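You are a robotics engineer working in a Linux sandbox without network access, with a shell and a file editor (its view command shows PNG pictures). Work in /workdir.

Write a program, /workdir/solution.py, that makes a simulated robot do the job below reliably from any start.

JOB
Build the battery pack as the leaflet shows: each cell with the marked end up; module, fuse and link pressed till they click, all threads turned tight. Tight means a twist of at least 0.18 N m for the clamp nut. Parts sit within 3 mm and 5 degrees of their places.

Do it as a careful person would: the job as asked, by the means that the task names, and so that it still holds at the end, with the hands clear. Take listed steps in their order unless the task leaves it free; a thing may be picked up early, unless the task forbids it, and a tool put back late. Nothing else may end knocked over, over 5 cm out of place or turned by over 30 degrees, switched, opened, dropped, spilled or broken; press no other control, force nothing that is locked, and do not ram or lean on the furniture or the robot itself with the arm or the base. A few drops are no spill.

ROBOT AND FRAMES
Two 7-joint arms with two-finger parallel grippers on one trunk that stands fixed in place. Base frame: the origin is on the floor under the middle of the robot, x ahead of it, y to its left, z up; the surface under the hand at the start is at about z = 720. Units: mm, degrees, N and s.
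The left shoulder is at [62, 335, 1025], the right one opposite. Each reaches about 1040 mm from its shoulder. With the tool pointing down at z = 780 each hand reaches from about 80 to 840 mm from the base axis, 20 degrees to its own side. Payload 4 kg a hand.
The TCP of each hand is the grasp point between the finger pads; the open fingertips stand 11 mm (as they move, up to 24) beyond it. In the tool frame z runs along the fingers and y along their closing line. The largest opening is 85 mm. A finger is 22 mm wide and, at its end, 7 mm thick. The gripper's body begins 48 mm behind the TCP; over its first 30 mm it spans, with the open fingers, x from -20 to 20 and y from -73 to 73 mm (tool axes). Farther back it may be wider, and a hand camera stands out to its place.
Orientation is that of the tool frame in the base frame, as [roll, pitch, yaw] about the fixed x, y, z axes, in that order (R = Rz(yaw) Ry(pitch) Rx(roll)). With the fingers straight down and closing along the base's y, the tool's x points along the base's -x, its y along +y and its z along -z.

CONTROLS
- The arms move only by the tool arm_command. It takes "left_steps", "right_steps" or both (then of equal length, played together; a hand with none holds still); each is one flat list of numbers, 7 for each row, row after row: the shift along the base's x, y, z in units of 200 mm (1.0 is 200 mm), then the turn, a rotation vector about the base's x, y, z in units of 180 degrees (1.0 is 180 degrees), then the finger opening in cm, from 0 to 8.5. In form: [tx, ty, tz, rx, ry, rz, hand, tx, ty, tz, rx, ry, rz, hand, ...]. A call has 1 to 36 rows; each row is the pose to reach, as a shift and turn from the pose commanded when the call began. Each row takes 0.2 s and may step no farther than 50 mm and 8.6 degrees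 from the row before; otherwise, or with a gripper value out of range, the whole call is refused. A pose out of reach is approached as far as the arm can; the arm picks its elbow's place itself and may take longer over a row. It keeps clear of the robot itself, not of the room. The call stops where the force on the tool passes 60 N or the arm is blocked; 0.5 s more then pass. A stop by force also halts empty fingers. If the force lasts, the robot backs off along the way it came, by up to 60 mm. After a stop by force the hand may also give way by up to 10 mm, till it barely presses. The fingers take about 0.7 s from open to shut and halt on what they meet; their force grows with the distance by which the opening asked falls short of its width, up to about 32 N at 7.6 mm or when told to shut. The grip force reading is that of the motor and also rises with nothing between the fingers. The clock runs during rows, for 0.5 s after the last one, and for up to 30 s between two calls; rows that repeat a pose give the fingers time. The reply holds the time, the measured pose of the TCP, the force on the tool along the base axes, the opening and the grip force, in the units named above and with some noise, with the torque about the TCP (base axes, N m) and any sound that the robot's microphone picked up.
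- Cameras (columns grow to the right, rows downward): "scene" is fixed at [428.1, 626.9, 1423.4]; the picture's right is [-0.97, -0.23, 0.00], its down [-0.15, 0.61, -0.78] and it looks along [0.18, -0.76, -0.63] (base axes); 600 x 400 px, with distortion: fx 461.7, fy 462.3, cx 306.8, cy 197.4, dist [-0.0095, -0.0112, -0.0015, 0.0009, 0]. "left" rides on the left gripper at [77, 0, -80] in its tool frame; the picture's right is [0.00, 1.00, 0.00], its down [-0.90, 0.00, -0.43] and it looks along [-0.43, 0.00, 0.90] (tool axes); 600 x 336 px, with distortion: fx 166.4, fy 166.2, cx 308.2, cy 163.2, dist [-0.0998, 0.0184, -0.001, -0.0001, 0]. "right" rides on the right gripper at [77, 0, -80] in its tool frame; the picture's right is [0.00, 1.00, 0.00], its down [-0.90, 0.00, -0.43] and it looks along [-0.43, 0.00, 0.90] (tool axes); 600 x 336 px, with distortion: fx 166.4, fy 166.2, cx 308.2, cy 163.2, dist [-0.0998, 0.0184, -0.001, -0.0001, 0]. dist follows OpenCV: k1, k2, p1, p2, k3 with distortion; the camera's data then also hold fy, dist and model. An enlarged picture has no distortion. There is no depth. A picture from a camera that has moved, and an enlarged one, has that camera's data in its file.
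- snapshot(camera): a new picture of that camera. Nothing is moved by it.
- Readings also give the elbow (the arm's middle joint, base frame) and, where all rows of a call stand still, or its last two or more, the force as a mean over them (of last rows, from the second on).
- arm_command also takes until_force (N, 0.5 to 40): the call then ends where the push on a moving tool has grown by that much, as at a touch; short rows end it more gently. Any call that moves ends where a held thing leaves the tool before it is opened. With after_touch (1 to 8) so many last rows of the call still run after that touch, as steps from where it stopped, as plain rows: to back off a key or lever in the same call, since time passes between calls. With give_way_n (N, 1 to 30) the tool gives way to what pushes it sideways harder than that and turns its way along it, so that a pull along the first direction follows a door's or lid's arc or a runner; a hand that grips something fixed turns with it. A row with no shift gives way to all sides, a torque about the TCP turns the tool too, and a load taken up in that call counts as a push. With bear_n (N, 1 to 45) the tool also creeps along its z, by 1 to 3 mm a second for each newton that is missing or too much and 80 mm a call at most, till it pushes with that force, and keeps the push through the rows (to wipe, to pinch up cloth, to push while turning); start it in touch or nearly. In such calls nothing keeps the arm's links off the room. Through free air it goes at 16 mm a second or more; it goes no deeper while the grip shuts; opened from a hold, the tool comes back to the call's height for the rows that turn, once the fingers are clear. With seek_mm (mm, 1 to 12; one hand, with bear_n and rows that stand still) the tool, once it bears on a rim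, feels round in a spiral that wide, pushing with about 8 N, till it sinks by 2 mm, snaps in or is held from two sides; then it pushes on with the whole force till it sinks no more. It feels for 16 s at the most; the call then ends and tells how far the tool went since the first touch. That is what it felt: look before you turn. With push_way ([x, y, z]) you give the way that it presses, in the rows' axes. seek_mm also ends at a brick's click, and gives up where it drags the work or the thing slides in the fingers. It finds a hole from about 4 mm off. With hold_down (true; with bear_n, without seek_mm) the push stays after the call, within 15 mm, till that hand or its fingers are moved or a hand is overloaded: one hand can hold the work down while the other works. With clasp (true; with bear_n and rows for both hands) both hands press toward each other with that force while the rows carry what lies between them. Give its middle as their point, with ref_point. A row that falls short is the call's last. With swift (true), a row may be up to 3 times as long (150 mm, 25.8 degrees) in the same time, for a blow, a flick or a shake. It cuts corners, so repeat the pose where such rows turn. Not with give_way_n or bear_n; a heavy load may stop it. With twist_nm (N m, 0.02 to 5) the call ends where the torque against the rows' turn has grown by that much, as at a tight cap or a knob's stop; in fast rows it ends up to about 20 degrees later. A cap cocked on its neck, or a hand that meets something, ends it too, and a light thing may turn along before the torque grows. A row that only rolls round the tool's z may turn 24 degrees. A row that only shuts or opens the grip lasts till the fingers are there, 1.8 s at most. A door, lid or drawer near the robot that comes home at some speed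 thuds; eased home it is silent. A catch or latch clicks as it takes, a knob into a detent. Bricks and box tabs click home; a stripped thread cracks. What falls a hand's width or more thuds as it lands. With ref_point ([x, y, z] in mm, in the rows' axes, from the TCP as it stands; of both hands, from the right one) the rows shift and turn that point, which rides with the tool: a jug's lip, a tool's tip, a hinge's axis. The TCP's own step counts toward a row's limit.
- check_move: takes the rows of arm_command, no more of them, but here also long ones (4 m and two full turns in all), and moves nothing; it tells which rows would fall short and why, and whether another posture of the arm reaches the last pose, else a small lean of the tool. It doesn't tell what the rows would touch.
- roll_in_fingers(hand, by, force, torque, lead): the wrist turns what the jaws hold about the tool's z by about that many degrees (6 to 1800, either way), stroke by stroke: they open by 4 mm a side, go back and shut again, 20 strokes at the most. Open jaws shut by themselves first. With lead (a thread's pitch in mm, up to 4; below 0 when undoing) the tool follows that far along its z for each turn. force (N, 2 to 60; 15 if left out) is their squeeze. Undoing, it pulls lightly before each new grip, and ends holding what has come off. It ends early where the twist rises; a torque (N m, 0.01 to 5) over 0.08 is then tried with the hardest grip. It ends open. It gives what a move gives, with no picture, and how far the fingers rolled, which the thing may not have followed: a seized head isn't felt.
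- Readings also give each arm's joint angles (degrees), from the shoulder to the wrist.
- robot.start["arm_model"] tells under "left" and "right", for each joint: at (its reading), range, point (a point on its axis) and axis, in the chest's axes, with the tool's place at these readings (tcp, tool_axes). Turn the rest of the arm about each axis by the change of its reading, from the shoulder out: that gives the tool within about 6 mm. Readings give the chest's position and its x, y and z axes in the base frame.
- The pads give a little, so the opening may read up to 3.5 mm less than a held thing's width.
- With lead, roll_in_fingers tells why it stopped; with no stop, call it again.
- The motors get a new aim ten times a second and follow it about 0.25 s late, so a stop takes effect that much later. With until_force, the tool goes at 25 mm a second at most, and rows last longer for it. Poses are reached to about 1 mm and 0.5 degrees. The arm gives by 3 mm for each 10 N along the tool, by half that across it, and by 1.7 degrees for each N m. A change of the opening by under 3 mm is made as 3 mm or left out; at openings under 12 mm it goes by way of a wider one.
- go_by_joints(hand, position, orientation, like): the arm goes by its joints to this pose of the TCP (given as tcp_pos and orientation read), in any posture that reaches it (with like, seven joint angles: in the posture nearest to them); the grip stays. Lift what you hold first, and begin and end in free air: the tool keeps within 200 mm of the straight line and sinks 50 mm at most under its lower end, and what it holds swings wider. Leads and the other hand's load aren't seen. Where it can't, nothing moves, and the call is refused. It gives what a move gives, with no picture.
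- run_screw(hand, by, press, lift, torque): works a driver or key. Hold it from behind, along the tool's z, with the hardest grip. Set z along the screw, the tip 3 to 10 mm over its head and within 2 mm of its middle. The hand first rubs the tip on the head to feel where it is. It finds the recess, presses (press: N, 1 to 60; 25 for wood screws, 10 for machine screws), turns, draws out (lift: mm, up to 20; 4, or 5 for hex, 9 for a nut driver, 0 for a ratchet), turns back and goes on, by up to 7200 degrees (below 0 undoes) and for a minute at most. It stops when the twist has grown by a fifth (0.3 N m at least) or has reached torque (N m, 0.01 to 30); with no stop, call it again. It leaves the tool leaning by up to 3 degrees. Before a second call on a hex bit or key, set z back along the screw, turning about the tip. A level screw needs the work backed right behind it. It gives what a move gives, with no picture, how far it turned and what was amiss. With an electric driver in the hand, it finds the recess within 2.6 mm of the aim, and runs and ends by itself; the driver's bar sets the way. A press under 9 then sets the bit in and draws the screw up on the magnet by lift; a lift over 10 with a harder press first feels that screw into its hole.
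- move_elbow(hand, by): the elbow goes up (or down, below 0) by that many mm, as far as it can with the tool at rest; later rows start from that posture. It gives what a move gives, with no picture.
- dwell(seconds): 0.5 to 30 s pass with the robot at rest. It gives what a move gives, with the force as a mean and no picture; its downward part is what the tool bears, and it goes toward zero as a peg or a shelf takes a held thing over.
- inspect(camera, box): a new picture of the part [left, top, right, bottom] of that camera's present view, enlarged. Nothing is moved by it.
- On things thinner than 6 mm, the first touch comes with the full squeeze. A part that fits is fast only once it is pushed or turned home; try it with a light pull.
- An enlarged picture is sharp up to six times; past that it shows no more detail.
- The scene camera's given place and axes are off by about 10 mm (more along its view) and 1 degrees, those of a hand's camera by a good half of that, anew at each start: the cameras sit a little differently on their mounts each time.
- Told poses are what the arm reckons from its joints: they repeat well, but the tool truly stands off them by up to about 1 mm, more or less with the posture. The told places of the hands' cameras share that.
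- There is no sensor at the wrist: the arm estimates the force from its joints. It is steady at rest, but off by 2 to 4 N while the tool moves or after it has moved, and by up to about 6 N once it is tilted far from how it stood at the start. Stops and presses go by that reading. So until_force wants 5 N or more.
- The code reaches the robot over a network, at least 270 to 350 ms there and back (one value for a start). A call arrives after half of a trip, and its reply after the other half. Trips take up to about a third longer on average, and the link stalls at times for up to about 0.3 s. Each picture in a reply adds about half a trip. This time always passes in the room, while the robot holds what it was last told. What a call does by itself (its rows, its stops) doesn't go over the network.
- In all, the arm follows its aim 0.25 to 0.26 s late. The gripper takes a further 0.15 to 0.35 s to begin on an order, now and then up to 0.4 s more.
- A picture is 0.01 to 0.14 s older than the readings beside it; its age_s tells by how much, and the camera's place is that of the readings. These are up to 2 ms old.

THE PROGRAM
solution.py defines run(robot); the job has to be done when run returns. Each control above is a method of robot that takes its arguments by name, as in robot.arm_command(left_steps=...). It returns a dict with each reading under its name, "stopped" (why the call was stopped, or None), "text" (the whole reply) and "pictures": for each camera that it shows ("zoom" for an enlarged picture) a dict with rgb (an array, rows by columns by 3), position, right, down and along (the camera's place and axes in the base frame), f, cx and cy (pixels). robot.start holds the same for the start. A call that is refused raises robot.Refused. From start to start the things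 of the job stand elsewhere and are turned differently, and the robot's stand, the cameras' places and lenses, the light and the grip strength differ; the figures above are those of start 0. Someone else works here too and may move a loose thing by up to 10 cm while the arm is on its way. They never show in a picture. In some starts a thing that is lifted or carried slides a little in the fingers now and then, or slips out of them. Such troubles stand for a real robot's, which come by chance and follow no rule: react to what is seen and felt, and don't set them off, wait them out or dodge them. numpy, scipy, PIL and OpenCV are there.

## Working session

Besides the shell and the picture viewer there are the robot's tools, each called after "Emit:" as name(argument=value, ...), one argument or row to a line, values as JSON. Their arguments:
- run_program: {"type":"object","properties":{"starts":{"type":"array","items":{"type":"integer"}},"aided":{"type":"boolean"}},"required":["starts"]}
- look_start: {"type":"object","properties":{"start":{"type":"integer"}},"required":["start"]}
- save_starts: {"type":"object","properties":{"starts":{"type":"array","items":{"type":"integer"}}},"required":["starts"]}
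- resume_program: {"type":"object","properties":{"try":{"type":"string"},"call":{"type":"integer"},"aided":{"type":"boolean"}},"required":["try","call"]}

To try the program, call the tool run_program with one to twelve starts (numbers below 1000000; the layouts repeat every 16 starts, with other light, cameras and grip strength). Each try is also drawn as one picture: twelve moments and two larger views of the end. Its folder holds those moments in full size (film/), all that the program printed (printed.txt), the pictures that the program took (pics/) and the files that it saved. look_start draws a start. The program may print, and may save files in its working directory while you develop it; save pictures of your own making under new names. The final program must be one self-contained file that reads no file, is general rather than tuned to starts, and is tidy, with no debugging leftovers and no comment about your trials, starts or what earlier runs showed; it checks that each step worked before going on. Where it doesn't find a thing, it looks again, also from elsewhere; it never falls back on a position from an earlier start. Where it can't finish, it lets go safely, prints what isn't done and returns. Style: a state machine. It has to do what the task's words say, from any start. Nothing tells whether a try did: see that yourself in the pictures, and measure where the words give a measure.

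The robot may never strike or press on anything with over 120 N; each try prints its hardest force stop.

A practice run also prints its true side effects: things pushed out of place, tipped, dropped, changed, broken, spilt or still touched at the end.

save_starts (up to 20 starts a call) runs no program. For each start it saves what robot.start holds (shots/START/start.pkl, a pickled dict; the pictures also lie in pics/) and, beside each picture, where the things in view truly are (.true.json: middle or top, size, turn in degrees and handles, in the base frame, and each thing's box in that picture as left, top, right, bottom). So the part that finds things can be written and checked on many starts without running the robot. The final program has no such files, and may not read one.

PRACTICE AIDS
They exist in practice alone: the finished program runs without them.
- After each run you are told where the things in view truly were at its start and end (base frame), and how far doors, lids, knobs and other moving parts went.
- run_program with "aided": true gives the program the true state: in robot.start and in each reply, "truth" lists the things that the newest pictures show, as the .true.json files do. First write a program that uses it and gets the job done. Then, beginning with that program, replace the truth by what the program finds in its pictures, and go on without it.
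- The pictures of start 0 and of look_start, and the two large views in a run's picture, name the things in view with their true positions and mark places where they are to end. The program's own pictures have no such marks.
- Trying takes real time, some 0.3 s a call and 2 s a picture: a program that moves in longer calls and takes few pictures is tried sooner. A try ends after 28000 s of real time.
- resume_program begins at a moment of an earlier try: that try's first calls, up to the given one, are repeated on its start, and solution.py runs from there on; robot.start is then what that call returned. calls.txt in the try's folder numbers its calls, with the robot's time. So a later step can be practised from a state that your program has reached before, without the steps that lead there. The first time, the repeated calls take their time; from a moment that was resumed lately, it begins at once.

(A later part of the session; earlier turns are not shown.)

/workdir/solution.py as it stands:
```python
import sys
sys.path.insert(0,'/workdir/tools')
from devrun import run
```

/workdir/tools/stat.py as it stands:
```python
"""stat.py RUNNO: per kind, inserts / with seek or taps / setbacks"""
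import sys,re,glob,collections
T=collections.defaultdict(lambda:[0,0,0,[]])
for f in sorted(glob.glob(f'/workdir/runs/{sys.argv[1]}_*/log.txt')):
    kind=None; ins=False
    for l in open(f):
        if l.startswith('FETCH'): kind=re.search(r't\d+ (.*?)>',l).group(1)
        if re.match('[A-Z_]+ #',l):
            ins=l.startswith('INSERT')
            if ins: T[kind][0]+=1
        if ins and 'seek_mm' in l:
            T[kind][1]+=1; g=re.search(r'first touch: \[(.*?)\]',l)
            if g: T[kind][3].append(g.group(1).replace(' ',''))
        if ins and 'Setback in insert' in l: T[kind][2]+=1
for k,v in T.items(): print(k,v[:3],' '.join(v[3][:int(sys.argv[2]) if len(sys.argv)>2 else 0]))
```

```bash
cd /workdir; cat src/a_base.py src/b_parts.py src/c_zbench.py
```

```text
"""Builds the battery pack with two arms, guided by their hand cameras.

Lengths are in mm, angles in degrees, forces in N. A pose is a 4 x 4 matrix. The cradle's frame
lies in the middle of its label: x points from the sockets to the cells, y along the row, z up.
"""
import itertools
import re
from dataclasses import dataclass, field
from functools import cached_property

import cv2
import numpy as np
from numpy.linalg import inv, norm
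from scipy.optimize import least_squares
from scipy.spatial import cKDTree
from scipy.spatial.transform import Rotation

TABLE = 720.0
UP = np.array([0.0, 0.0, 1.0])
NO_LOAD = np.zeros((0, 3))


class Setback(Exception):
    """A step did not work; the state machine looks round and tries again."""


# ---------------------------------------------------------------- geometry

def frame(x=0.0, y=0.0, z=0.0, roll=0.0, pitch=0.0, yaw=0.0):
    pose = np.eye(4)
    pose[:3, :3] = Rotation.from_euler("xyz", [roll, pitch, yaw], degrees=True).as_matrix()
    pose[:3, 3] = x, y, z
    return pose


def pointing(point, yaw=0.0, lean=0.0):
    """Tool pose with the fingers down; a positive lean lowers the camera's side."""
    return frame(*point, pitch=180 - lean, yaw=yaw)


def apply(pose, points):
    return np.asarray(points, float) @ pose[:3, :3].T + pose[:3, 3]


def shifted(pose, shift):
    pose = pose.copy()
    pose[:3, 3] += shift
    return pose


def stepped(pose, step):
    """The pose shifted by step[:3] and turned about its own origin by the rotation vector step[3:]."""
    pose = shifted(pose, step[:3])
    pose[:3, :3] = cv2.Rodrigues(np.radians(np.asarray(step[3:], float)))[0] @ pose[:3, :3]
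    return pose


def step_between(start, end):
    turn = Rotation.from_matrix(end[:3, :3] @ start[:3, :3].T).as_rotvec(degrees=True)
    return np.r_[end[:3, 3] - start[:3, 3], turn]


def unit(vectors):
    return vectors / np.maximum(norm(vectors, axis=-1, keepdims=True), 1e-9)


def dot(a, b):
    return np.sum(a * b, axis=-1)


def angle(a, b):
    return np.degrees(np.arccos(np.clip(dot(unit(a), unit(b)), -1, 1)))


def angle_about(axis, a, b):
    return np.degrees(np.arctan2(dot(axis, np.cross(a, b)), dot(a, b)))


def heading(pose):
    return np.degrees(np.arctan2(pose[1, 0], pose[0, 0]))


def spaced(low, high, gap):
    return np.linspace(low, high, int(np.ceil((high - low) / gap)) + 1)


def grid(*axes):
    return np.stack(np.meshgrid(*axes, indexing="ij"), -1).reshape(-1, len(axes)).astype(float)


def sample(items, most):
    return items[np.random.default_rng(0).permutation(len(items))[:most]]


def excess(value, start, span):
    """A penalty that begins at start and is 1 a span further on."""
    return np.maximum((value - start) / span, 0) ** 2


# ---------------------------------------------------------------- the gripper's shape

def tip_length(opening):
    """How far the fingertips stand beyond the TCP."""
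    return np.interp(opening, [0, 20, 40, 60, 85], [24.3, 24.3, 22.8, 19.0, 11.0])


def gripper_boxes(opening, stroke=0.0):
    """Low and high corners of boxes round the gripper as it shuts by the stroke; the pads come first."""
    tip, inner = tip_length(opening - stroke), opening / 2
    finger = [[(-11, inner - stroke / 2, tip - 38), (11, inner + 7.5, tip)],
              [(-7, inner, tip - 38), (7, inner + 12.5, tip - 6.5)],
              [(-14.5, inner, tip - 50), (14.5, inner + 32, tip - 38)],
              [(-20, max(inner - 8, 0), -50), (20, inner + 20, tip - 44)],
              [(-8, inner, -88), (8, max(63, inner + 34), tip - 50)]]
    both = [box for (x0, y0, z0), (x1, y1, z1) in finger
            for box in ([(x0, y0, z0), (x1, y1, z1)], [(x0, -y1, z0), (x1, -y0, z1)])]
    body = [[(-20, -42, -100), (20, 42, -48)], [(-38, -38, -140), (38, 38, -100)],
            [(-46, -46, -310), (46, 46, -140)], [(-55, -25, -118), (-20, 25, -82)],
            [(20, -21, -118), (98, 21, -83)], [(35, -47, -165), (80, 47, -140)]]
    return np.array(both + body, float)


def gripper_points(opening):
    return np.vstack([grid(*[spaced(low, high, 8) for low, high in box.T]) for box in gripper_boxes(opening)])


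def bounds(points):
    """The box round the points as a list of one box, or of none."""
    return np.array([[points.min(axis=0), points.max(axis=0)]]) if len(points) else np.zeros((0, 2, 3))


def box_corners(boxes):
    picks = np.array(list(itertools.product((0, 1), repeat=3)))
    return boxes[:, picks, np.arange(3)].reshape(-1, 3)


def box_distance(boxes, points):
    """The smallest distance between any box and any point; negative inside."""
    if not len(points):
        return np.inf
    beyond = np.maximum(boxes[:, None, 0] - points, points - boxes[:, None, 1])
    return (norm(np.maximum(beyond, 0), axis=2) + np.minimum(beyond.max(axis=2), 0)).min()


def crosses(boxes, eye, points):
    """Which lines of sight from the eye to the points pass through a box."""
    rays = np.where(np.abs(points - eye) < 1e-6, 1e-6, points - eye)
    cuts = (boxes[:, None] - eye) / rays[None, :, None]
    enter, leave = cuts.min(axis=2).max(axis=2), cuts.max(axis=2).min(axis=2)
    return ((enter < leave) & (enter < 1) & (leave > 0)).any(axis=0)


# ---------------------------------------------------------------- the parts' shapes

# Hue range, saturation range and value range of each colour once the mat has its known tint.
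COLOURS = {
    "red": ((-20, 11), (0.42, 1), (0.1, 2)), "orange": ((11, 33), (0.6, 1), (0.2, 2)),
    "yellow": ((40, 66), (0.6, 1), (0.07, 2)), "wood": ((22, 50), (0.25, 0.6), (0.25, 2)),
    "green": ((95, 175), (0.28, 1), (0.1, 2)), "blue": ((216, 243), (0.4, 1), (0.16, 2)),
    "purple": ((246, 295), (0.3, 1), (0.12, 2)), "mat": ((190, 228), (0.2, 0.5), (0.33, 2)),
    "pale": ((-60, 300), (0, 0.2), (0.36, 2)), "dark": ((-60, 300), (0, 1), (0, 0.3)),
}
COLOUR_CODE = {name: code for code, name in enumerate(COLOURS, 1)}
VIVID = [COLOUR_CODE[name] for name in ("red", "orange", "yellow", "green", "blue", "purple")]
MAT_TINT = np.array([110.0, 140.0, 165.0])


class Solid:
    """An upright convex prism of one colour."""

    def __init__(self, outline, bottom, top, colour):
        self.outline, self.bottom, self.top, self.colour = np.array(outline, float), bottom, top, colour
        self.corners = np.array([(*point, z) for z in (bottom, top) for point in self.outline])
        self.sides = np.roll(self.outline, -1, axis=0) - self.outline
        flanks = unit(np.c_[self.sides[:, 1], -self.sides[:, 0]])
        self.normals = np.vstack([np.c_[flanks, np.zeros(len(flanks))], UP, -UP])
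        self.offsets = np.r_[dot(flanks, self.outline), top, -bottom]

    def depth(self, points):
        """How deep the points lie in the solid; negative outside."""
        return (self.offsets - points @ self.normals.T).min(axis=1)

    def entry(self, eye, rays):
        """After how many of its lengths each ray from the eye enters the solid; infinite if it misses."""
        slope = rays @ self.normals.T
        cuts = (self.offsets - self.normals @ eye) / np.where(np.abs(slope) < 1e-9, 1e-9, slope)
        enter, leave = np.where(slope < 0, cuts, 0).max(axis=1), np.where(slope < 0, np.inf, cuts).min(axis=1)
        return np.where(enter < leave, enter, np.inf)

    def grazed(self, eye, rays):
        """Whether each ray from the eye meets the solid so slantwise that this mirrors what lies beyond."""
        points = eye + np.minimum(self.entry(eye, rays), 1e3)[:, None] * rays
        faces = np.argmin(self.offsets - points @ self.normals.T, axis=1)
        return (self.depth(points) > -0.01) & (dot(self.normals[faces], unit(rays)) > -0.3)

    def skin(self, gap, inset=0.0):
        """Points on the surface with their normals, at least inset from the rims."""
        lengths = np.r_[0, np.cumsum(norm(self.sides, axis=1))]
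        along = spaced(0, lengths[-1], gap)[:-1] + inset if inset or len(self.sides) > 4 else np.concatenate(
            [spaced(low, high, gap)[:-1] for low, high in zip(lengths, lengths[1:])])
        side = np.minimum(np.searchsorted(lengths, along, "right") - 1, len(self.sides) - 1)
        rim = self.outline[side] + unit(self.sides[side]) * (along - lengths[side])[:, None]
        heights = spaced(self.bottom + inset, self.top - inset, gap) if self.top - self.bottom >= 2 * inset else []
        face = grid(*[spaced(low + inset, max(high - inset, low + inset), gap)
                      for low, high in zip(self.outline.min(axis=0), self.outline.max(axis=0))])
        face = face[(self.offsets[:-2] - face @ self.normals[:-2, :2].T).min(axis=1) > inset - 0.01]
        layers = [(rim, z, self.normals[side]) for z in heights]
        layers += [(face, self.top, [UP] * len(face)), (face, self.bottom, [-UP] * len(face))]
        return (np.vstack([np.c_[flat, np.full(len(flat), z)] for flat, z, _ in layers]),
                np.vstack([np.reshape(normals, (-1, 3)) for _, _, normals in layers]))


def block(length, width, bottom, top, colour, x=0.0, y=0.0):
    corners = np.array([(-1, -1), (1, -1), (1, 1), (-1, 1)]) * (length / 2, width / 2)
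    return Solid(corners + (x, y), bottom, top, colour)


def rod(diameter, bottom, top, colour, x=0.0, y=0.0):
    turns = np.radians(np.arange(0, 360, 15))
    return Solid(np.c_[np.cos(turns), np.sin(turns)] * diameter / 2 + (x, y), bottom, top, colour)


@dataclass(eq=False)
class Kind:
    """What a part looks like. Its frame has z up when it is built in; the first solid is its body."""
    name: str
    solids: list
    period: float = 180.0                       # it is the same after this turn about z; 0 if it is round
    holes: list = field(default_factory=list)   # upright holes, as solids
    gap: float = 4.0                            # spacing of the points whose colours are compared
    buried: float = -np.inf                     # below this level it may be hidden in a hole
    rests: list = field(default_factory=list)   # how it is found lying: pitch, and height over the table
    falls: list = field(default_factory=list)   # the same for the other ways it may lie after a fall
    lookalikes: list = field(default_factory=lambda: [np.eye(4)])   # turns that leave its outline the same
    pins: bool = False                          # whether the solids after its body are pins

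    @property
    def colour(self):
        return self.solids[0].colour

    @cached_property
    def corners(self):
        return np.vstack([solid.corners for solid in self.solids])

    @cached_property
    def points(self):
        """Points all over the part, for keeping the gripper clear of it."""
        return np.vstack([solid.skin(4.0)[0] for solid in self.solids])

    @cached_property
    def spots(self):
        """Points of known colour on the outside, their normals and their colour codes."""
        found = []
        for solid in (solid for solid in self.solids if solid.colour):
            points, normals = solid.skin(min(self.gap, np.ptp(solid.corners, axis=0).max() / 5), 1.5)
            covered = [other.depth(points + normals * 0.3) > 0 for other in self.solids if other is not solid]
            covered += [hole.depth(points) > -1.5 for hole in self.holes]
            keep = ~np.any(covered + [np.zeros(len(points), bool)], axis=0)
            found.append(np.c_[points, normals, np.full(len(points), COLOUR_CODE[solid.colour])][keep])
        found = np.vstack(found)
        return found[:, :3], found[:, 3:6], found[:, 6].astype(int)

    @cached_property
    def halo(self):
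        """Points a little way off the body, where its colour must not show when seen across their normals."""
        points, normals = self.solids[0].skin(2 * self.gap)
        points = points + 6 * normals
        keep = np.all([solid.depth(points) < -3 for solid in self.solids if solid.colour], axis=0)
        if self.size[2] < 2:
            return points[keep & (normals[:, 2] == 0)], normals[keep & (normals[:, 2] == 0)] * 0.55
        return points[keep], normals[keep]

    @cached_property
    def spins(self):
        return np.array([frame(yaw=yaw) for yaw in np.arange(0, 360, self.period or 15)])

    @cached_property
    def size(self):
        return np.ptp(self.solids[0].corners, axis=0)

    @property
    def long(self):
        return bool(self.size[1] > 100)

    def colours_along(self, eye, rays):
        """The code of the colour that each ray from the eye meets first; 0 for none. Pins mirror their body."""
        entries = [np.full(len(rays), 1e9)] + [solid.entry(eye, rays) for solid in self.solids]
        codes = [COLOUR_CODE.get(self.colour if self.pins else solid.colour, 0) for solid in self.solids]
        return np.array([0] + codes)[np.argmin(entries, axis=0)]

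    def turns(self, pitch):
        """The ways in which it can lie with this pitch, as far as they look different."""
        if not self.period and pitch % 180 == 0:
            return [frame(pitch=pitch)]
        step = 4 if self.long else 15
        return [frame(pitch=pitch, yaw=yaw) for yaw in range(0, 360 if self.period != 180 else 180, step)]


SLOT_Y = (np.arange(8) - 3.5) * 24.0
POSTS = (-108.0, 108.0)
ROW_X, POST_TOP, BLOCK_TOP, PLATE = 22.0, 79.0, 24.0, 12.0

CRADLE = Kind("cradle", period=360, gap=7, solids=[
    *[block(12, 21, -0.1, 0.1, "red", 0, y) for y in SLOT_Y[1::2]],
    *[block(0.2, 21, 8, 20, "red", 8, y) for y in SLOT_Y[1::2]],
    block(14, 26, 0, 10.8, "yellow", -25, -75), block(14, 36, 0, 12.6, None, -25, -12),
    block(11, 36, 0, 7.7, None, -25, 60), block(90, 240, -PLATE, -0.1, "dark", 2),
    block(28, 196, 0, BLOCK_TOP, None, ROW_X + 0.1),
    *[rod(5.8, 0, POST_TOP, None, ROW_X, y) for y in POSTS]])
CELL = Kind(
    "cell", period=0, gap=5, buried=-12, rests=[(0, 32.5), (0, 38.5), (180, 32.5), (180, 38.5)], falls=[(90, 9.2)],
    solids=[rod(18.4, -23, 23, "green"), rod(18.4, 23, 30, "red"), rod(18.4, -30, -23, "dark"),
            rod(18.4, 30, 31.5, "green"), rod(18.4, -32.3, -30, "green"), rod(15.3, 31.5, 31.7, "red"),
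            rod(6.4, 31.7, 32.5, None), rod(13.8, -32.5, -32.3, "pale")])
CLAMP = Kind(
    "clamp", gap=9, rests=[(0, 12.5)],
    solids=[block(26.8, 231.6, -2.5, 0, "orange"), block(26, 194.5, -12.7, -2.5, "orange")],
    holes=[*[rod(11, -13, 0, None, 0, y) for y in SLOT_Y], *[rod(7.2, -3, 0, None, 0, y) for y in POSTS]])
STRIP = Kind(
    "contact strip", gap=7, rests=[(0, 4.5), (0, 14), (-24, 10.5), (24, 10.5), (-42, 10), (42, 10)],
    solids=[block(26.2, 231.8, -0.1, 0, "green"), block(26, 231.6, -1.6, -0.1, None), block(20, 15, 0, 12, "pale"),
            *[block(10, 34, 0, 0.1, None, 0, y) for y in (-72, -24, 24, 72)],
            *[rod(6, -4.5, -1.6, None, 0, y) for y in SLOT_Y]],
    holes=[rod(7.2, -1.6, 0, None, 0, y) for y in POSTS])
NUT = Kind(
    "nut", period=0, rests=[(0, 9.7)],
    solids=[rod(25.5, -4.8, 4.8, "purple"), rod(12, -9.8, -4.8, None)], holes=[rod(6.7, -10, 5, None)])
MODULE = Kind(
    "guard module", period=360, gap=3, rests=[(0, 8.3), (-35, 8.5), (35, 8.5)], lookalikes=[frame(), frame(yaw=180)],
    solids=[block(24, 46, -1.6, 0, "blue"), block(17, 24, 0, 9.1, None, 0, -6), block(17, 24, 9.1, 9.2, "pale", 0, -6),
            Solid([(-12, 23), (-12, 14), (-3, 23)], 0, 0.1, "pale"), block(5, 29.5, -8.4, -1.6, None)])
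FUSE = Kind(
    "fuse", rests=[(90, 4.5)], lookalikes=[frame(), frame(roll=180)], pins=True,
    solids=[block(8.6, 28.6, -9.4, 9.4, "red"), *[block(0.8, 8, -20.5, -9.4, None, 0, y) for y in (-8, 8)]])
LINK = Kind(
    "link", rests=[(90, 6)], lookalikes=[frame(roll=roll) for roll in (0, 90, 180, 270)], pins=True,
    solids=[block(11.2, 21.4, -10.5, 10.5, "yellow"), *[rod(3.6, -20.5, -10.5, None, 0, y) for y in (-5.5, 5.5)]])


# ---------------------------------------------------------------- the bench and what lies on it

@dataclass(eq=False)
class Part:
    kind: Kind
    pose: np.ndarray

    @property
    def points(self):
        return apply(self.pose, self.kind.points)


def count_colours(views, points, *groups):
    """For each group of colours, in how many views each point shows one of them."""
    colours = np.array([np.where(view.shows(points), view.colour_at(view.project(points)), HIDDEN) for view in views])
    return [np.isin(colours, [COLOUR_CODE[name] for name in group]).sum(axis=0) for group in groups]


class Bench:
    """The blue mat, the boards that stand behind it, and the wooden things on and beside it."""

    def __init__(self, views, cradle):
        xs, ys = spaced(380, 920, 4), spaced(-760, 680, 4)
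        floor = grid(xs, ys, [TABLE])
        blue, other = count_colours(views, floor, ["mat"], ["pale", "green"])
        mask = cv2.morphologyEx((blue > other).reshape(len(xs), -1).astype(np.uint8), cv2.MORPH_OPEN, np.ones((3, 3)))
        _, patches, sizes, _ = cv2.connectedComponentsWithStats(mask)
        self.mat = floor[(sizes[patches.ravel(), cv2.CC_STAT_AREA] > 250) & (mask.ravel() > 0)]
        if len(self.mat) < 1500:
            raise Setback("the mat was not seen")
        middle, sides, turn = cv2.minAreaRect(self.mat[:, :2].astype(np.float32))
        self.pose = frame(*middle, TABLE, yaw=(turn + 45) % 90 - 45)
        self.half = np.sort(sides) / 2 + 2
        boards = grid([self.half[0] + 18], spaced(-700, 700, 8), spaced(0, 280, 8))
        boards[:, 0] += np.minimum(0.3 * boards[:, 2], 32)
        self.boards, self.wood = apply(self.pose, boards), self.wooden_things(views, cradle)

    def area(self, gap, front, back, left, right):
        """Points all over the mat and these margins round it."""
        across, along = self.half
        points = grid(spaced(-across - front, across + back, gap), spaced(-along - right, along + left, gap), [0])
        return apply(self.pose, points)[:, :2]

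    def wooden_things(self, views, cradle):
        """Fills the room that looks wooden from all sides; only beside the mat is any of it tall."""
        columns, layers = self.area(2.5, 20, 10, 20, 170), []
        columns = columns[cKDTree(cradle.points[:, :2]).query(columns)[0] > 4]
        beside = apply(inv(self.pose), np.c_[columns, np.zeros(len(columns))])[:, 1] < -self.half[1] - 10
        for height in (4, 12.5, 19, 29, 42, 56, 70, 85, 100):
            points = np.c_[columns, np.full(len(columns), TABLE + height)]
            wood, blue, other = count_colours(views, points, ["wood"], ["mat"],
                                              ["green", "pale", "red", "yellow", "orange"])
            solid = (wood > 1 + 4 * blue + np.where(beside, 3, 0.7) * other) & (beside | (height < 35))
            solid[solid] = cKDTree(columns[solid]).query_ball_point(columns[solid], 6, return_length=True) > 5
            columns, beside = columns[solid], beside[solid]
            layers.append(points[solid])
        return np.vstack(layers)

    def carve(self, view):
        """Drops the supposed wood through which a close view sees something blue."""
        self.wood = self.wood[count_colours([view], self.wood, ["mat", "blue"])[0] == 0]


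def level_play(kind, pose, shift, turn):
    """Play along the table and about the vertical, unless such a turn would not show."""
    return [shift, shift, 0.1, 0.05, 0.05, turn if kind.period or abs(pose[2, 2]) < 0.98 else 0.05]


def resting_play(kind, pose):
    """How far a lying part may be from where the search has it; only some parts are found leaning."""
    return [6, 6, 3, 8, 8, 8] if any(pitch % 90 for pitch, _ in kind.rests) else level_play(kind, pose, 6, 8)


def settled(kind, pose):
    """The pose of a small part, set exactly into one of its rests if it is nearly so."""
    for pitch, height in [] if kind.long else kind.rests:
        rest = frame(*pose[:2, 3], TABLE + height, pitch=pitch, yaw=heading(pose @ frame(yaw=90)) - 90)
        step = step_between(pose, rest)
        if abs(step[2]) < 3 and norm(step[3:]) < (5 if pitch % 90 else 10):
            return rest
    return pose


def find_loose(kind, views, bench, known, most, thorough=False):
    """Up to so many parts of a kind that are none of the known ones, with their scores, the likeliest first.

    A thorough search also covers the table beside the mat and the ways in which a fallen part lies.
    """
    beside = 110 * thorough
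    area = bench.area(5 if kind.long else 3, 15, -25 if kind.long else 5, 15 + beside,
                      0 if kind.colour == "green" else 130 + beside)
    taken = [part.points[:, :2] for part in known if part.kind in (CRADLE, kind)]
    area = area[cKDTree(np.vstack(taken)).query(area)[0] > 6]
    guesses = []
    for rests, count in [(kind.rests, most + 4)] + [(kind.falls, 3)] * thorough:
        guesses += search(kind, views, area, [(TABLE + height, kind.turns(pitch)) for pitch, height in rests], count)
    fits = []
    for _, guess in guesses:
        pose, score, share = fit_part(kind, views, guess, resting_play(kind, guess), reach=12 if kind.long else 5)
        if score > 0.28 and share > 0.1:
            oddness = abs(pose[2, 2] ** 2 - np.cos(np.radians(kind.rests[0][0])) ** 2)
            fits.append((score + share - 0.2 * oddness, pose))
    found = []
    for score, pose in sorted(fits, key=lambda fit: -fit[0]):
        if all(norm(pose[:2, 3] - other.pose[:2, 3]) > 17 for _, other in found):
            found.append((score, Part(kind, pose)))
    return found
```

```bash
cd /workdir; grep -h "MAP" runs/040_*/printed.txt | cut -c1-260; cat tools/devrun.py; cat tools/opt.sh tools/sm.sh; cat tools/p_only.py
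```

```text
"""Dev harness: logs calls, views and fits; checkpoints the Builder at each state; resumes."""
import sys,os,pickle,types,time,re,json,traceback
sys.path.insert(0,'/workdir/tools')
from dev import source
import numpy as np
np.set_printoptions(precision=2,suppress=True,linewidth=200)
def module(text=None):
    m=types.ModuleType('cur'); sys.modules['cur']=m; text=text or source(); exec(compile(text,'cur.py','exec'),m.__dict__); return m
def shared(m):
    d={('kind',k.name):k for k in m.GRIPS}
    d.update({('grip',k.name,i):g for k in m.GRIPS for i,g in enumerate(m.GRIPS[k])}); return d
def dump(m,obj,path,robot=None):
    ids={id(v):k for k,v in shared(m).items()}
    if robot is not None: ids[id(robot)]=('robot',)
    class P(pickle.Pickler):
        def persistent_id(s,o): return ids.get(id(o))
    with open(path,'wb') as f: P(f,4).dump(obj)
def load(m,path,robot=None):
    d=shared(m); d[('robot',)]=robot
    class U(pickle.Unpickler):
        def persistent_load(s,k): return d.get(tuple(k))
    return U(open(path,'rb')).load()
class Proxy:
    def __init__(s,r,log,n=0): s.r,s.log,s.n=r,log,n; s.start=r.start; s.Refused=r.Refused; s.truth=r.start.get('truth'); s.t=0
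    def note(s,h,rep): return ''
    def __getattr__(s,name):
        def call(**k):
            s.n+=1
            try: rep=getattr(s.r,name)(**k)
            except s.r.Refused as e: s.log('  #%d %s REFUSED %s'%(s.n,name,e)); raise
            s.t=rep.get('time_s',s.t)
            if rep.get('truth'): s.truth=rep['truth']
            if name in('inspect','check_move'):
                if 'fall short' in rep['text']: s.log('  #%d check: %s'%(s.n,rep['text'][:200].replace('\n',' ')))
                return rep
            h=k.get('hand') or ('left' if 'left_steps' in k else 'right')
            o={a:b for a,b in k.items() if not a.endswith('steps') and a not in('hand','like','orientation','push_way')}
            extra=[l for l in rep['text'].split('\n') if not re.match(r'(time_s|left_|right_|chest)',l) and l.strip() and 'joints allow' not in l]
            s.log('  #%d t%.0f %s %s%s p%s w%.1f F%s %s %s'%(s.n,s.t,h[0],'' if name=='arm_command' else name,o or '',np.array(rep[h+'_tcp_pos']),rep[h+'_width'],np.array(rep[h+'_force']).round().astype(int),s.note(h,rep),' | '.join(extra)[:400]))
            if name=='roll_in_fingers' or 'heard' in rep['text'] or 'leaves' in rep['text'] or 'left the' in rep['text']:
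                s.n+=1; T=s.r.snapshot(camera='scene').get('truth') or []
                s.log('    tq',rep[h+'_wrist_torque'],[(t['name'].split()[-1],[int(c) for c in t['centre']],t['tilt'] if t['name']!='pack cradle' else t['yaw']) for t in T if (t['name']!='pack cell' and t['centre'][2]>738) or (t['name']=='pack cell' and t['tilt'] not in (0,180,1,179))])
            rep.pop('pictures',None); return rep
        return call
def run(robot):
    text=source(); open('cur.py','w').write(text); m=module(text); F=open('log.txt','w')
    def log(*a): print(*a,file=F,flush=True)
    opt=json.load(open('/workdir/tools/opt.json')); os.makedirs('ck',exist_ok=True); os.makedirs('fits',exist_ok=True)
    px=Proxy(robot,log,opt.get('call',0))
    if opt.get('resume'):
        b,name=load(m,'/workdir/runs/%s/ck/%d.pkl'%(opt['resume'],opt['call']),px)
        name=opt.get('as',name)
        for old,new in zip(b.world.seats,m.leaflet()):
            if not(old.filled and old.kind is m.NUT): old.pose=new.pose
            old.entry,old.side,old.catch=new.entry,new.side,new.catch; old.__dict__.setdefault('fast',False)
        st=px.start; px.start=pickle.load(open('/workdir/shots/3/start.pkl','rb')); fresh=m.Builder(px); px.start=st
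        for h_ in b.hands:
            if 'label_height' in h_.__dict__:
                h_.camera.rise=732-h_.__dict__.pop('label_height'); h_.aim[2,3]+=h_.camera.rise; h_.calibrated=True
        for o_,n_ in [(b,fresh),(b.world,fresh.world)]+list(zip(b.hands,fresh.hands)):
            for k_,v_ in n_.__dict__.items(): o_.__dict__.setdefault(k_,v_)
        w_=b.world.bench; w_.wood=w_.wood[m.cKDTree(b.world.cradle.points[:,:2]).query(w_.wood[:,:2])[0]>4]
    else: b,name=m.Builder(px),'unfold'
    m.LOG,m.PX=log,px
    def truth(*names):
        px.n+=1; T=robot.snapshot(camera='scene').get('truth') or []
        log('    TRUTH',[(t['name'].split()[-1],t['centre'],t['yaw'],t['tilt']) for t in T if t['name'].split()[-1] in names])
    m.TRUTH=truth
    if opt.get('patch'): exec(open('/workdir/tools/'+opt['patch']).read(),m.__dict__)
    def note(h,rep):
        hand=b.hands[h=='right']; pose=m.shifted(m.frame(*rep[h+'_tcp_pos'],*rep[h+'_orientation']),m.UP*hand.camera.rise); mv=b.move
        f=sys._getframe(); out=''; st=None
        while f:
            if f.f_code.co_name=='follow' and 'part' in f.f_locals: out+='e%s'%np.array2string(m.step_between(f.f_locals['part'][-1],pose)[:3],precision=1)
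            if f.f_code.co_name in('insert','press','press_home','release') and 'hand' in f.f_locals: st=f
            f=f.f_back
        if st and st.f_code.co_name=='press_home' and 'hold' in st.f_locals: out+=' over %.1f'%(pose[2,3]-st.f_locals['hold'].tool[2,3])
        elif st and mv.seat and hand is b.hand and b.held is not None:
            d=m.step_between(mv.within,m.inv(b.world.cradle.pose)@pose@b.held)
            if d[2]<40: out+=' S%s%.1fdeg,y%.1f'%(np.array2string(d[:3],precision=1),np.linalg.norm(d[3:5]),d[5])
        return out
    px.note=note
    def wrapfit(fn):
        f=getattr(m,fn)
        def g(kind,views,guess,play,*a,**k):
            r=f(kind,views,guess,play,*a,**k)
            if len(views)<=3 and not(fn=='fit_outline' and sys._getframe(1).f_code.co_name=='fit_part'):
                g.n+=1; tag='%d_%s%d'%(px.n,fn[4],g.n); who=sys._getframe(1).f_code.co_name
                ax=a[0] if a and fn=='fit_outline' else np.eye(3); st=m.step_between(guess,r[0]); st=np.r_[st[:3]@ax,st[3:]@ax]
                c=m.apply(r[0],(kind.corners.min(0)+kind.corners.max(0))/2); tr=[t for t in px.truth or [] if t['name'].endswith(kind.name.split()[-1])]
                t=min(tr,key=lambda t:np.linalg.norm(t['centre']-c)) if tr else None
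                log('  fit',tag,who,kind.name,'step',st,np.array(r[1:]),'err %s tilt %.1f/%s'%(c-t['centre'],m.angle(r[0][:3,2],m.UP),t['tilt']) if t else '')
                for v in views: v.__dict__.pop('colours',None) if False else None
                dump(m,dict(kind=kind,views=[{k_:x for k_,x in v.__dict__.items() if k_!='colours'} for v in views],guess=guess,play=play,a=a,k=k,r=r,truth=t,who=who),'fits/%s.pkl'%tag)
            return r
        g.n=0; setattr(m,fn,g)
    wrapfit('fit_outline'); wrapfit('fit_part')
    sl=m.sight_label
    def sight(view,near):
        r=sl(view,near); log('  label',None if r is None else (len(r[1]),m.step_between(near,r[0])[[0,1,2,5]]))
        if r is None or len(r[1])<7: dump(m,dict(view={k_:x for k_,x in view.__dict__.items() if k_!='colours'},near=near),'fits/%d_label.pkl'%px.n)
        return r
    m.sight_label=sight
    def desc(h): return '%s%+d/%d:%.1f'%(h.hand.name[0],h.grip.lean,(m.swing_and_twist(h.tool)[1]+180)%360-180,h.cost)
    def hook(state):
        nm=state.__name__; mv=b.move
        log('%s #%d t%.0f'%(nm.upper(),px.n,px.t),*(['%s>%s'%(mv.part.kind.name,mv.seat.name if mv.seat else mv.place.pose[:2,3]),mv.part.pose[:3,3],desc(mv.pick),desc(mv.place)] if nm in('fetch','draw_cradle') else []))
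        if nm in('choose','insert','hand_over','carry','peel','recover','tighten','press','press_home','screw_on') and not os.path.exists('ck/%d.pkl'%px.n): dump(m,(b,nm),'ck/%d.pkl'%px.n,px)
        if b.setbacks>opt.get('setbacks',6): return False
        if nm=='choose' and sum(s.filled for s in b.world.seats)>=opt.get('stop',99): return False
        return True
    def pr(*a):
        log('PRINT',*a); print(*a); e=sys.exc_info()[1]
        if isinstance(e,(ValueError,IndexError)): log(traceback.format_exc()); b.setbacks=99
        if e: log('  truth',[(t['name'].split()[-1],[int(c) for c in t['centre']],t['tilt']) for t in px.truth or []])
    m.print=pr
    states=[n for n in vars(m.Builder) if n in m.STATES] if hasattr(m,'STATES') else opt['states']
    for n in states:
        def mk(f):
            def w(self):
                if sys._getframe(1).f_code.co_name=='run' and not hook(f): return None
                return f(self)
            w.__name__=f.__name__; return w
        setattr(m.Builder,n,mk(getattr(m.Builder,n)))
    if name!='unfold':
        uf=m.Builder.unfold
        def first(self): m.Builder.unfold=uf; return getattr(self,name)
        m.Builder.unfold=first
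    try: b.run()
    except Exception: log(traceback.format_exc()); print(traceback.format_exc()[-600:])
    log('END t%.0f'%px.t,[s.name for s in b.world.seats if not s.filled])
#!/bin/bash
# usage: opt.sh [stop N] [resume RUN CALL]; also installs the dev solution.py
python3 - "$@" <<'P'
import sys,json,re
a=sys.argv[1:]; o={}
if 'stop' in a: o['stop']=int(a[a.index('stop')+1])
if 'patch' in a: o['patch']=a[a.index('patch')+1]
if 'setbacks' in a: o['setbacks']=int(a[a.index('setbacks')+1])
if 'as' in a: o['as']=a[a.index('as')+1]
if 'resume' in a: o['resume']=a[a.index('resume')+1]; o['call']=int(a[a.index('resume')+2])
s=open('/workdir/src/g_build.py').read(); o['states']=re.findall(r'    def (\w+)\(self\)',s[s.index('# -- states'):])
json.dump(o,open('/workdir/tools/opt.json','w'))
open('/workdir/solution.py','w').write("import sys\nsys.path.insert(0,'/workdir/tools')\nfrom devrun import run\n")
P
#!/bin/bash
# sm.sh RUNNO : one-line summaries
for d in /workdir/runs/$1_start*; do n=${d##*start}; echo "== $n (L$((n%16))) seeks $(grep -c seek_mm $d/log.txt) $(tail -1 $d/log.txt | cut -c1-100)"; grep -B0 "^PRINT Setback\|^RECOVER" $d/log.txt | tr '\n' ' ' | sed 's/PRINT Setback in /\n   /g' | cut -c1-200; echo; done | grep -v '^ *$'
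_done = Seat.done.fget
Seat.done = property(lambda s: s.kind not in (MODULE, FUSE, LINK) or _done(s))
```

```bash
cd /workdir; cat src/c_view.py; nproc; ls runs | tail -30
```

```text
026_start3: whole job done (in pieces). recover/move_back/ghosts/shunned written. Link snap 20-32N. Next: broad aided runs (starts 320+layout), look at slips.
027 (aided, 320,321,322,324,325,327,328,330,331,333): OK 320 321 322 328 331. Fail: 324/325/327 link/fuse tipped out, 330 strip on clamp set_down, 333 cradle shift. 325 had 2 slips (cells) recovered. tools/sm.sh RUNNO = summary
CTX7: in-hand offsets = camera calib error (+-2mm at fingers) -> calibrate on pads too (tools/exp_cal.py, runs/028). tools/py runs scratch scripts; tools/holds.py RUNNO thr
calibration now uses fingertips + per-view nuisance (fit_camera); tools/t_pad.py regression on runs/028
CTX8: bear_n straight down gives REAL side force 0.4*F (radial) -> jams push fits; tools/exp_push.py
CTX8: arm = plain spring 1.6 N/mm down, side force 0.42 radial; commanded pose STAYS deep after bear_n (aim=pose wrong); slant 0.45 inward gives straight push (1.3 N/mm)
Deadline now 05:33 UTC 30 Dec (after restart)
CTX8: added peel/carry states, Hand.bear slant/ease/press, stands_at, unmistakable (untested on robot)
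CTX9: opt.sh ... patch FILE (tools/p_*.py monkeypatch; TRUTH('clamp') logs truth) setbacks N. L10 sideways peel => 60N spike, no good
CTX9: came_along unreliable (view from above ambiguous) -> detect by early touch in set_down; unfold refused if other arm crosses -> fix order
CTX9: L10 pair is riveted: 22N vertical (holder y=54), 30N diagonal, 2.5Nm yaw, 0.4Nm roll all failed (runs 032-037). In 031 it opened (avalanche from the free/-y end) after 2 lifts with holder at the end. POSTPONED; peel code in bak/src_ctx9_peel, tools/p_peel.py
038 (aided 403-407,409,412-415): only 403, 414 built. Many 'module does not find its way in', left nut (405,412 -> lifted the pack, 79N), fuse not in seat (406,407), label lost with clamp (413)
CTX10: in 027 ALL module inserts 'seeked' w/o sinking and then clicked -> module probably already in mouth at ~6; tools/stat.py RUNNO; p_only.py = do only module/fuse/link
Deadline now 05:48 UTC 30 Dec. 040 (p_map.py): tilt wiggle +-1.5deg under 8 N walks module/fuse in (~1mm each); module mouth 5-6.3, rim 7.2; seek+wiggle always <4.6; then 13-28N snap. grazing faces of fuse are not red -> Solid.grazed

# ---------------------------------------------------------------- pictures

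HIDDEN = 255


def picture_pose(picture):
    pose = np.eye(4)
    axes = np.array([picture["right"], picture["down"], picture["along"]]).T
    pose[:3, :3], pose[:3, 3] = Rotation.from_matrix(axes).as_matrix(), picture["position"]
    return pose


class Camera:
    """A hand camera: where it is said to sit, the measured correction to that, and its colour cast."""

    def __init__(self, picture, tool):
        self.f, self.centre = picture["f"], np.array([picture["cx"], picture["cy"]])
        self.distortion = picture["dist"][:2]
        self.size = np.array(picture["rgb"].shape[1::-1], float)
        self.told = inv(tool) @ picture_pose(picture)
        self.correction = np.eye(4)
        self.gain = np.ones(3)
        self.rise = 0.0         # how much higher its arm truly stands than it reckons

    @property
    def on_tool(self):
        return self.told @ self.correction

    def box_round(self, tool, points):
        local = apply(inv(tool @ self.on_tool), points)
        flat = np.clip(local[:, :2] / np.maximum(local[:, 2:], 1), -2, 2)
        radius = np.minimum(dot(flat, flat), 4)[:, None]
        pixels = self.centre + self.f * flat * (1 + self.distortion[0] * radius + self.distortion[1] * radius ** 2)
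        low, high = np.clip(pixels.min(axis=0), 0, self.size), np.clip(pixels.max(axis=0), 0, self.size)
        half = np.clip((high - low) / 2 + 2, self.size / 12, self.size / 2)
        middle = np.clip((low + high) / 2, half, self.size - half)
        return np.clip(np.r_[middle - half, middle + half], 0, np.r_[self.size, self.size])


class View:
    """An undistorted picture, with the pose and the opening of the hand that took it."""

    def __init__(self, picture, camera, opening):
        self.rgb, self.f, self.centre = picture["rgb"], picture["f"], np.array([picture["cx"], picture["cy"]])
        self.camera, self.told, self.opening = camera, picture_pose(picture), opening

    @property
    def tool(self):
        return shifted(self.told @ inv(self.camera.told), UP * self.camera.rise)

    @property
    def pose(self):
        return shifted(self.told @ self.camera.correction, UP * self.camera.rise)

    def project(self, points):
        pose = self.pose
        local = (points - pose[:3, 3]) @ pose[:3, :3]
        return self.centre + self.f * local[..., :2] / np.maximum(local[..., 2:], 1e-3)

    def shows(self, points, margin=0.0):
        """Which points lie in the picture, or no more than margin outside it."""
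        half = np.array(self.rgb.shape[1::-1]) / 2
        depth = (points - self.pose[:3, 3]) @ self.pose[:3, 2]
        outside = (np.abs(self.project(points) - half) - half).max(axis=1)
        return (depth > 30) & (outside * depth < margin * self.f)

    @cached_property
    def colours(self):
        """The colour code of each pixel; 0 for none of the known ones, HIDDEN behind the fingers."""
        tinted = cv2.GaussianBlur(self.rgb.astype(np.float32), (0, 0), 0.7) * np.float32(self.camera.gain / 255)
        hsv = cv2.cvtColor(tinted, cv2.COLOR_RGB2HSV)
        hsv[..., 0] = (hsv[..., 0] + 60) % 360 - 60
        codes = np.zeros(hsv.shape[:2], np.uint8)
        for name, ranges in reversed(COLOURS.items()):
            codes[cv2.inRange(hsv, *np.transpose(ranges)) > 0] = COLOUR_CODE[name]
        for box in gripper_boxes(self.opening)[:6] + [[-1.0] * 3, [1.0] * 3]:
            pixels = self.project(apply(self.tool, box_corners(box[None])))
            cv2.fillConvexPoly(codes, cv2.convexHull(pixels.round().astype(np.int32)), HIDDEN)
        return np.pad(codes[1:-1, 1:-1], 1, constant_values=HIDDEN)

    def refresh(self):
        """To be called when the camera's calibration has changed."""
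        self.__dict__.pop("colours", None)

    def colour_at(self, pixels):
        height, width = self.colours.shape
        return self.colours[np.clip(pixels[..., 1] + 0.5, 0, height - 1).astype(int),
                            np.clip(pixels[..., 0] + 0.5, 0, width - 1).astype(int)]

    def rgb_at(self, pixels):
        return cv2.remap(self.rgb, pixels.astype(np.float32), None, cv2.INTER_LINEAR).astype(np.float32)

    def ray_to_height(self, pixels, height):
        rays = np.c_[(pixels - self.centre) / self.f, np.ones(len(pixels))] @ self.pose[:3, :3].T
        return self.pose[:3, 3] + rays * (height - self.pose[2, 3]) / rays[:, 2:]


def balance_colours(camera, views):
    """Sets the camera's gains so that the mat, the commonest bluish thing on the bench, has its tint."""
    bench = grid(spaced(500, 760, 6), spaced(-350, 300, 6), [TABLE])
    seen = np.vstack([view.rgb_at(view.project(bench)[None])[0] for view in views])
    seen = seen[seen.sum(axis=1) > 120]
    blueness = (seen[:, 2] - seen[:, 0]) / seen.sum(axis=1)
    camera.gain = MAT_TINT / np.median(seen[blueness > np.median(blueness)], axis=0)

2
030_start0
031_start330
032_start330
033_start330
034_start330
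035_start330
036_start330
037_start330
038_start403
038_start404
038_start405
038_start406
038_start407
038_start409
038_start412
038_start413
038_start414
038_start415
039_start419
039_start420
039_start422
039_start423
039_start425
039_start430
040_start416
040_start419
040_start420
040_start423
040_start425
040_start430
```

```bash
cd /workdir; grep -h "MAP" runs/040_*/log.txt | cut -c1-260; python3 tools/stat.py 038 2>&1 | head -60
```

```text
MAP guard module lean -15 touch(yaw0.0) 5.7; bear 5.4; yaw 5.0; tilt 4.1; side 4.0
MAP guard module lean -15 touch(yaw-0.3) 5.6; bear 4.8; tilt 3.9; side 3.8; yaw 3.6
MAP guard module lean -15 touch(yaw-0.1) 6.0; bear 5.9; side 5.2; yaw 4.6; tilt 3.9
MAP press 13:3.7 18:0.3*
MAP fuse lean -55 touch(yaw-0.1) 8.4; bear 8.1; yaw 6.4; tilt 1.7
MAP press 13:1.4 18:1.2 23:1.0 28:-2.4
MAP link lean -55 touch(yaw0.1) 1.1; bear 1.0
MAP press 13:-0.2*
MAP guard module lean 15 touch(yaw0.3) 5.2; bear 5.2; yaw 4.9; tilt 4.3; side 4.2; seek[-1.  -1.1] 2.8; yaw 2.7; tilt 2.1
MAP guard module lean 15 touch(yaw0.1) 5.6; bear 5.5; tilt 4.3; side 4.2; yaw 4.1
MAP guard module lean 15 touch(yaw0.0) 5.2; bear 5.2; side 5.1; yaw 4.9; tilt 4.1
MAP press 13:1.0*
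MAP fuse lean -45 touch(yaw-0.2) 8.2; bear 8.3; yaw 7.3; tilt 5.2; side 5.2
MAP press 13:5.0 18:4.6 23:3.4 28:-0.8*
MAP link lean -55 touch(yaw-0.0) 0.8; bear 0.7
MAP press 13:0.2 18:-0.6*
MAP guard module lean -15 touch(yaw-0.4) 5.5; bear 5.5; yaw 5.0; tilt 4.8; side 4.7; seek[-3.4 -1.5] 3.1; yaw 2.9; tilt 2.7; side 3.0
MAP guard module lean -15 touch(yaw-0.2) 5.0; bear 5.0; tilt 4.5; side 4.5; yaw 4.4; seek[-0.1 -2.3] 2.7; tilt 2.4
MAP guard module lean -15 touch(yaw0.1) 7.4; bear 7.4; side 7.3; yaw 7.1; tilt 6.3; seek[-0.5 -1.7] 4.8; side 4.8; yaw 4.7; tilt 4.5
MAP press 13:4.6 18:4.5 23:3.9 28:3.3
MAP fuse lean -55 touch(yaw-0.0) 9.0; bear 8.8; yaw 8.2; tilt 5.5; side 5.5
MAP press 13:5.2 18:4.9 23:3.7 28:3.3
MAP link lean -55 touch(yaw0.1) 0.6; bear 0.5
MAP press 13:-0.9*
MAP guard module lean 30 touch(yaw0.2) 6.3; bear 6.1; yaw 5.7; tilt 5.3; side 5.2; seek[-3.3 -0.1] 4.9; yaw 4.8; tilt 4.4; side 4.4
MAP guard module lean 30 touch(yaw-0.1) 6.4; bear 6.1; tilt 5.3; side 5.4; yaw 5.3; seek[ 0.2 -2. ] 4.5; tilt 4.1; side 4.1; yaw 4.1
MAP guard module lean 30 touch(yaw-0.1) 6.8; bear 6.5; side 6.4; yaw 6.1; tilt 5.7; seek[ 0.1 -2.5] 5.0; side 4.9; yaw 4.7; tilt 4.3
MAP press 13:4.0 18:3.9 23:3.6 28:0.4*
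MAP fuse lean 45 touch(yaw0.1) 8.6; bear 6.5; yaw 6.0; tilt 3.9; side 3.8
MAP press 13:1.4*
MAP link lean -55 touch(yaw-0.1) 1.3; bear 1.2
MAP press 13:0.6 18:0.2 23:-0.4*
MAP guard module lean -15 touch(yaw0.1) 6.0; bear 5.9; yaw 5.5; tilt 5.1; side 5.1; seek[-1.1 -1.4] 4.1; yaw 3.9; tilt 3.6; side 3.5
MAP guard module lean -15 touch(yaw0.3) 6.0; bear 5.9; tilt 5.0; side 4.9; yaw 4.6; seek[-1.  -0.6] 3.6; tilt 3.1; side 3.1; yaw 3.1
MAP guard module lean -15 touch(yaw-0.1) 6.2; bear 5.9; side 5.8; yaw 5.7; tilt 4.6; seek[ 0.1 -1.5] 3.2; side 3.2; yaw 3.4; tilt 3.1
MAP press 13:3.0 18:2.9 23:2.8 28:-0.7*
MAP fuse lean -55 touch(yaw-0.1) 11.2; bear 11.3; yaw 11.1; tilt 11.0; side 11.0; seek[-1.8 -0.1] 5.5; yaw 5.1; tilt 3.5; side 3.4
MAP press 13:3.0 18:-0.5*
MAP link lean -55 touch(yaw-0.1) 1.3; bear 1.2
MAP press 13:0.7 18:0.3 23:-0.5*
MAP guard module lean -15 touch(yaw0.1) 7.2; bear 7.0; yaw 6.2; tilt 5.4; side 5.4; seek[-1.6 -1.5] 3.8; yaw 3.6; tilt 3.6; side 3.5
MAP guard module lean -15 touch(yaw-0.1) 7.5; bear 7.3; tilt 7.4; side 7.4; yaw 7.4; seek[-0.6 -0.9] 4.3; tilt 3.8; side 3.8; yaw 3.5
MAP guard module lean -15 touch(yaw-0.0) 7.3; bear 7.2; side 6.9; yaw 6.9; tilt 6.7; seek[ 1.8 -1.4] 3.6; side 3.5; yaw 3.2; tilt 3.0
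MAP press 13:3.0 18:-0.4*
MAP fuse lean -55 touch(yaw-0.1) 6.4; bear 6.0; yaw 5.5; tilt 4.1; side 4.1
MAP press 13:3.7 18:-0.2*
MAP link lean -55 touch(yaw0.1) 1.0; bear 1.0
MAP press 13:0.7 18:0.4 23:0.0 28:-1.0*
cell [94, 32, 14] 
clamp [16, 0, 7] 
contact strip [10, 2, 1] 
nut [23, 5, 7] 
guard module [37, 32, 33] 
fuse [5, 3, 1] 
link [2, 1, 0] 
```

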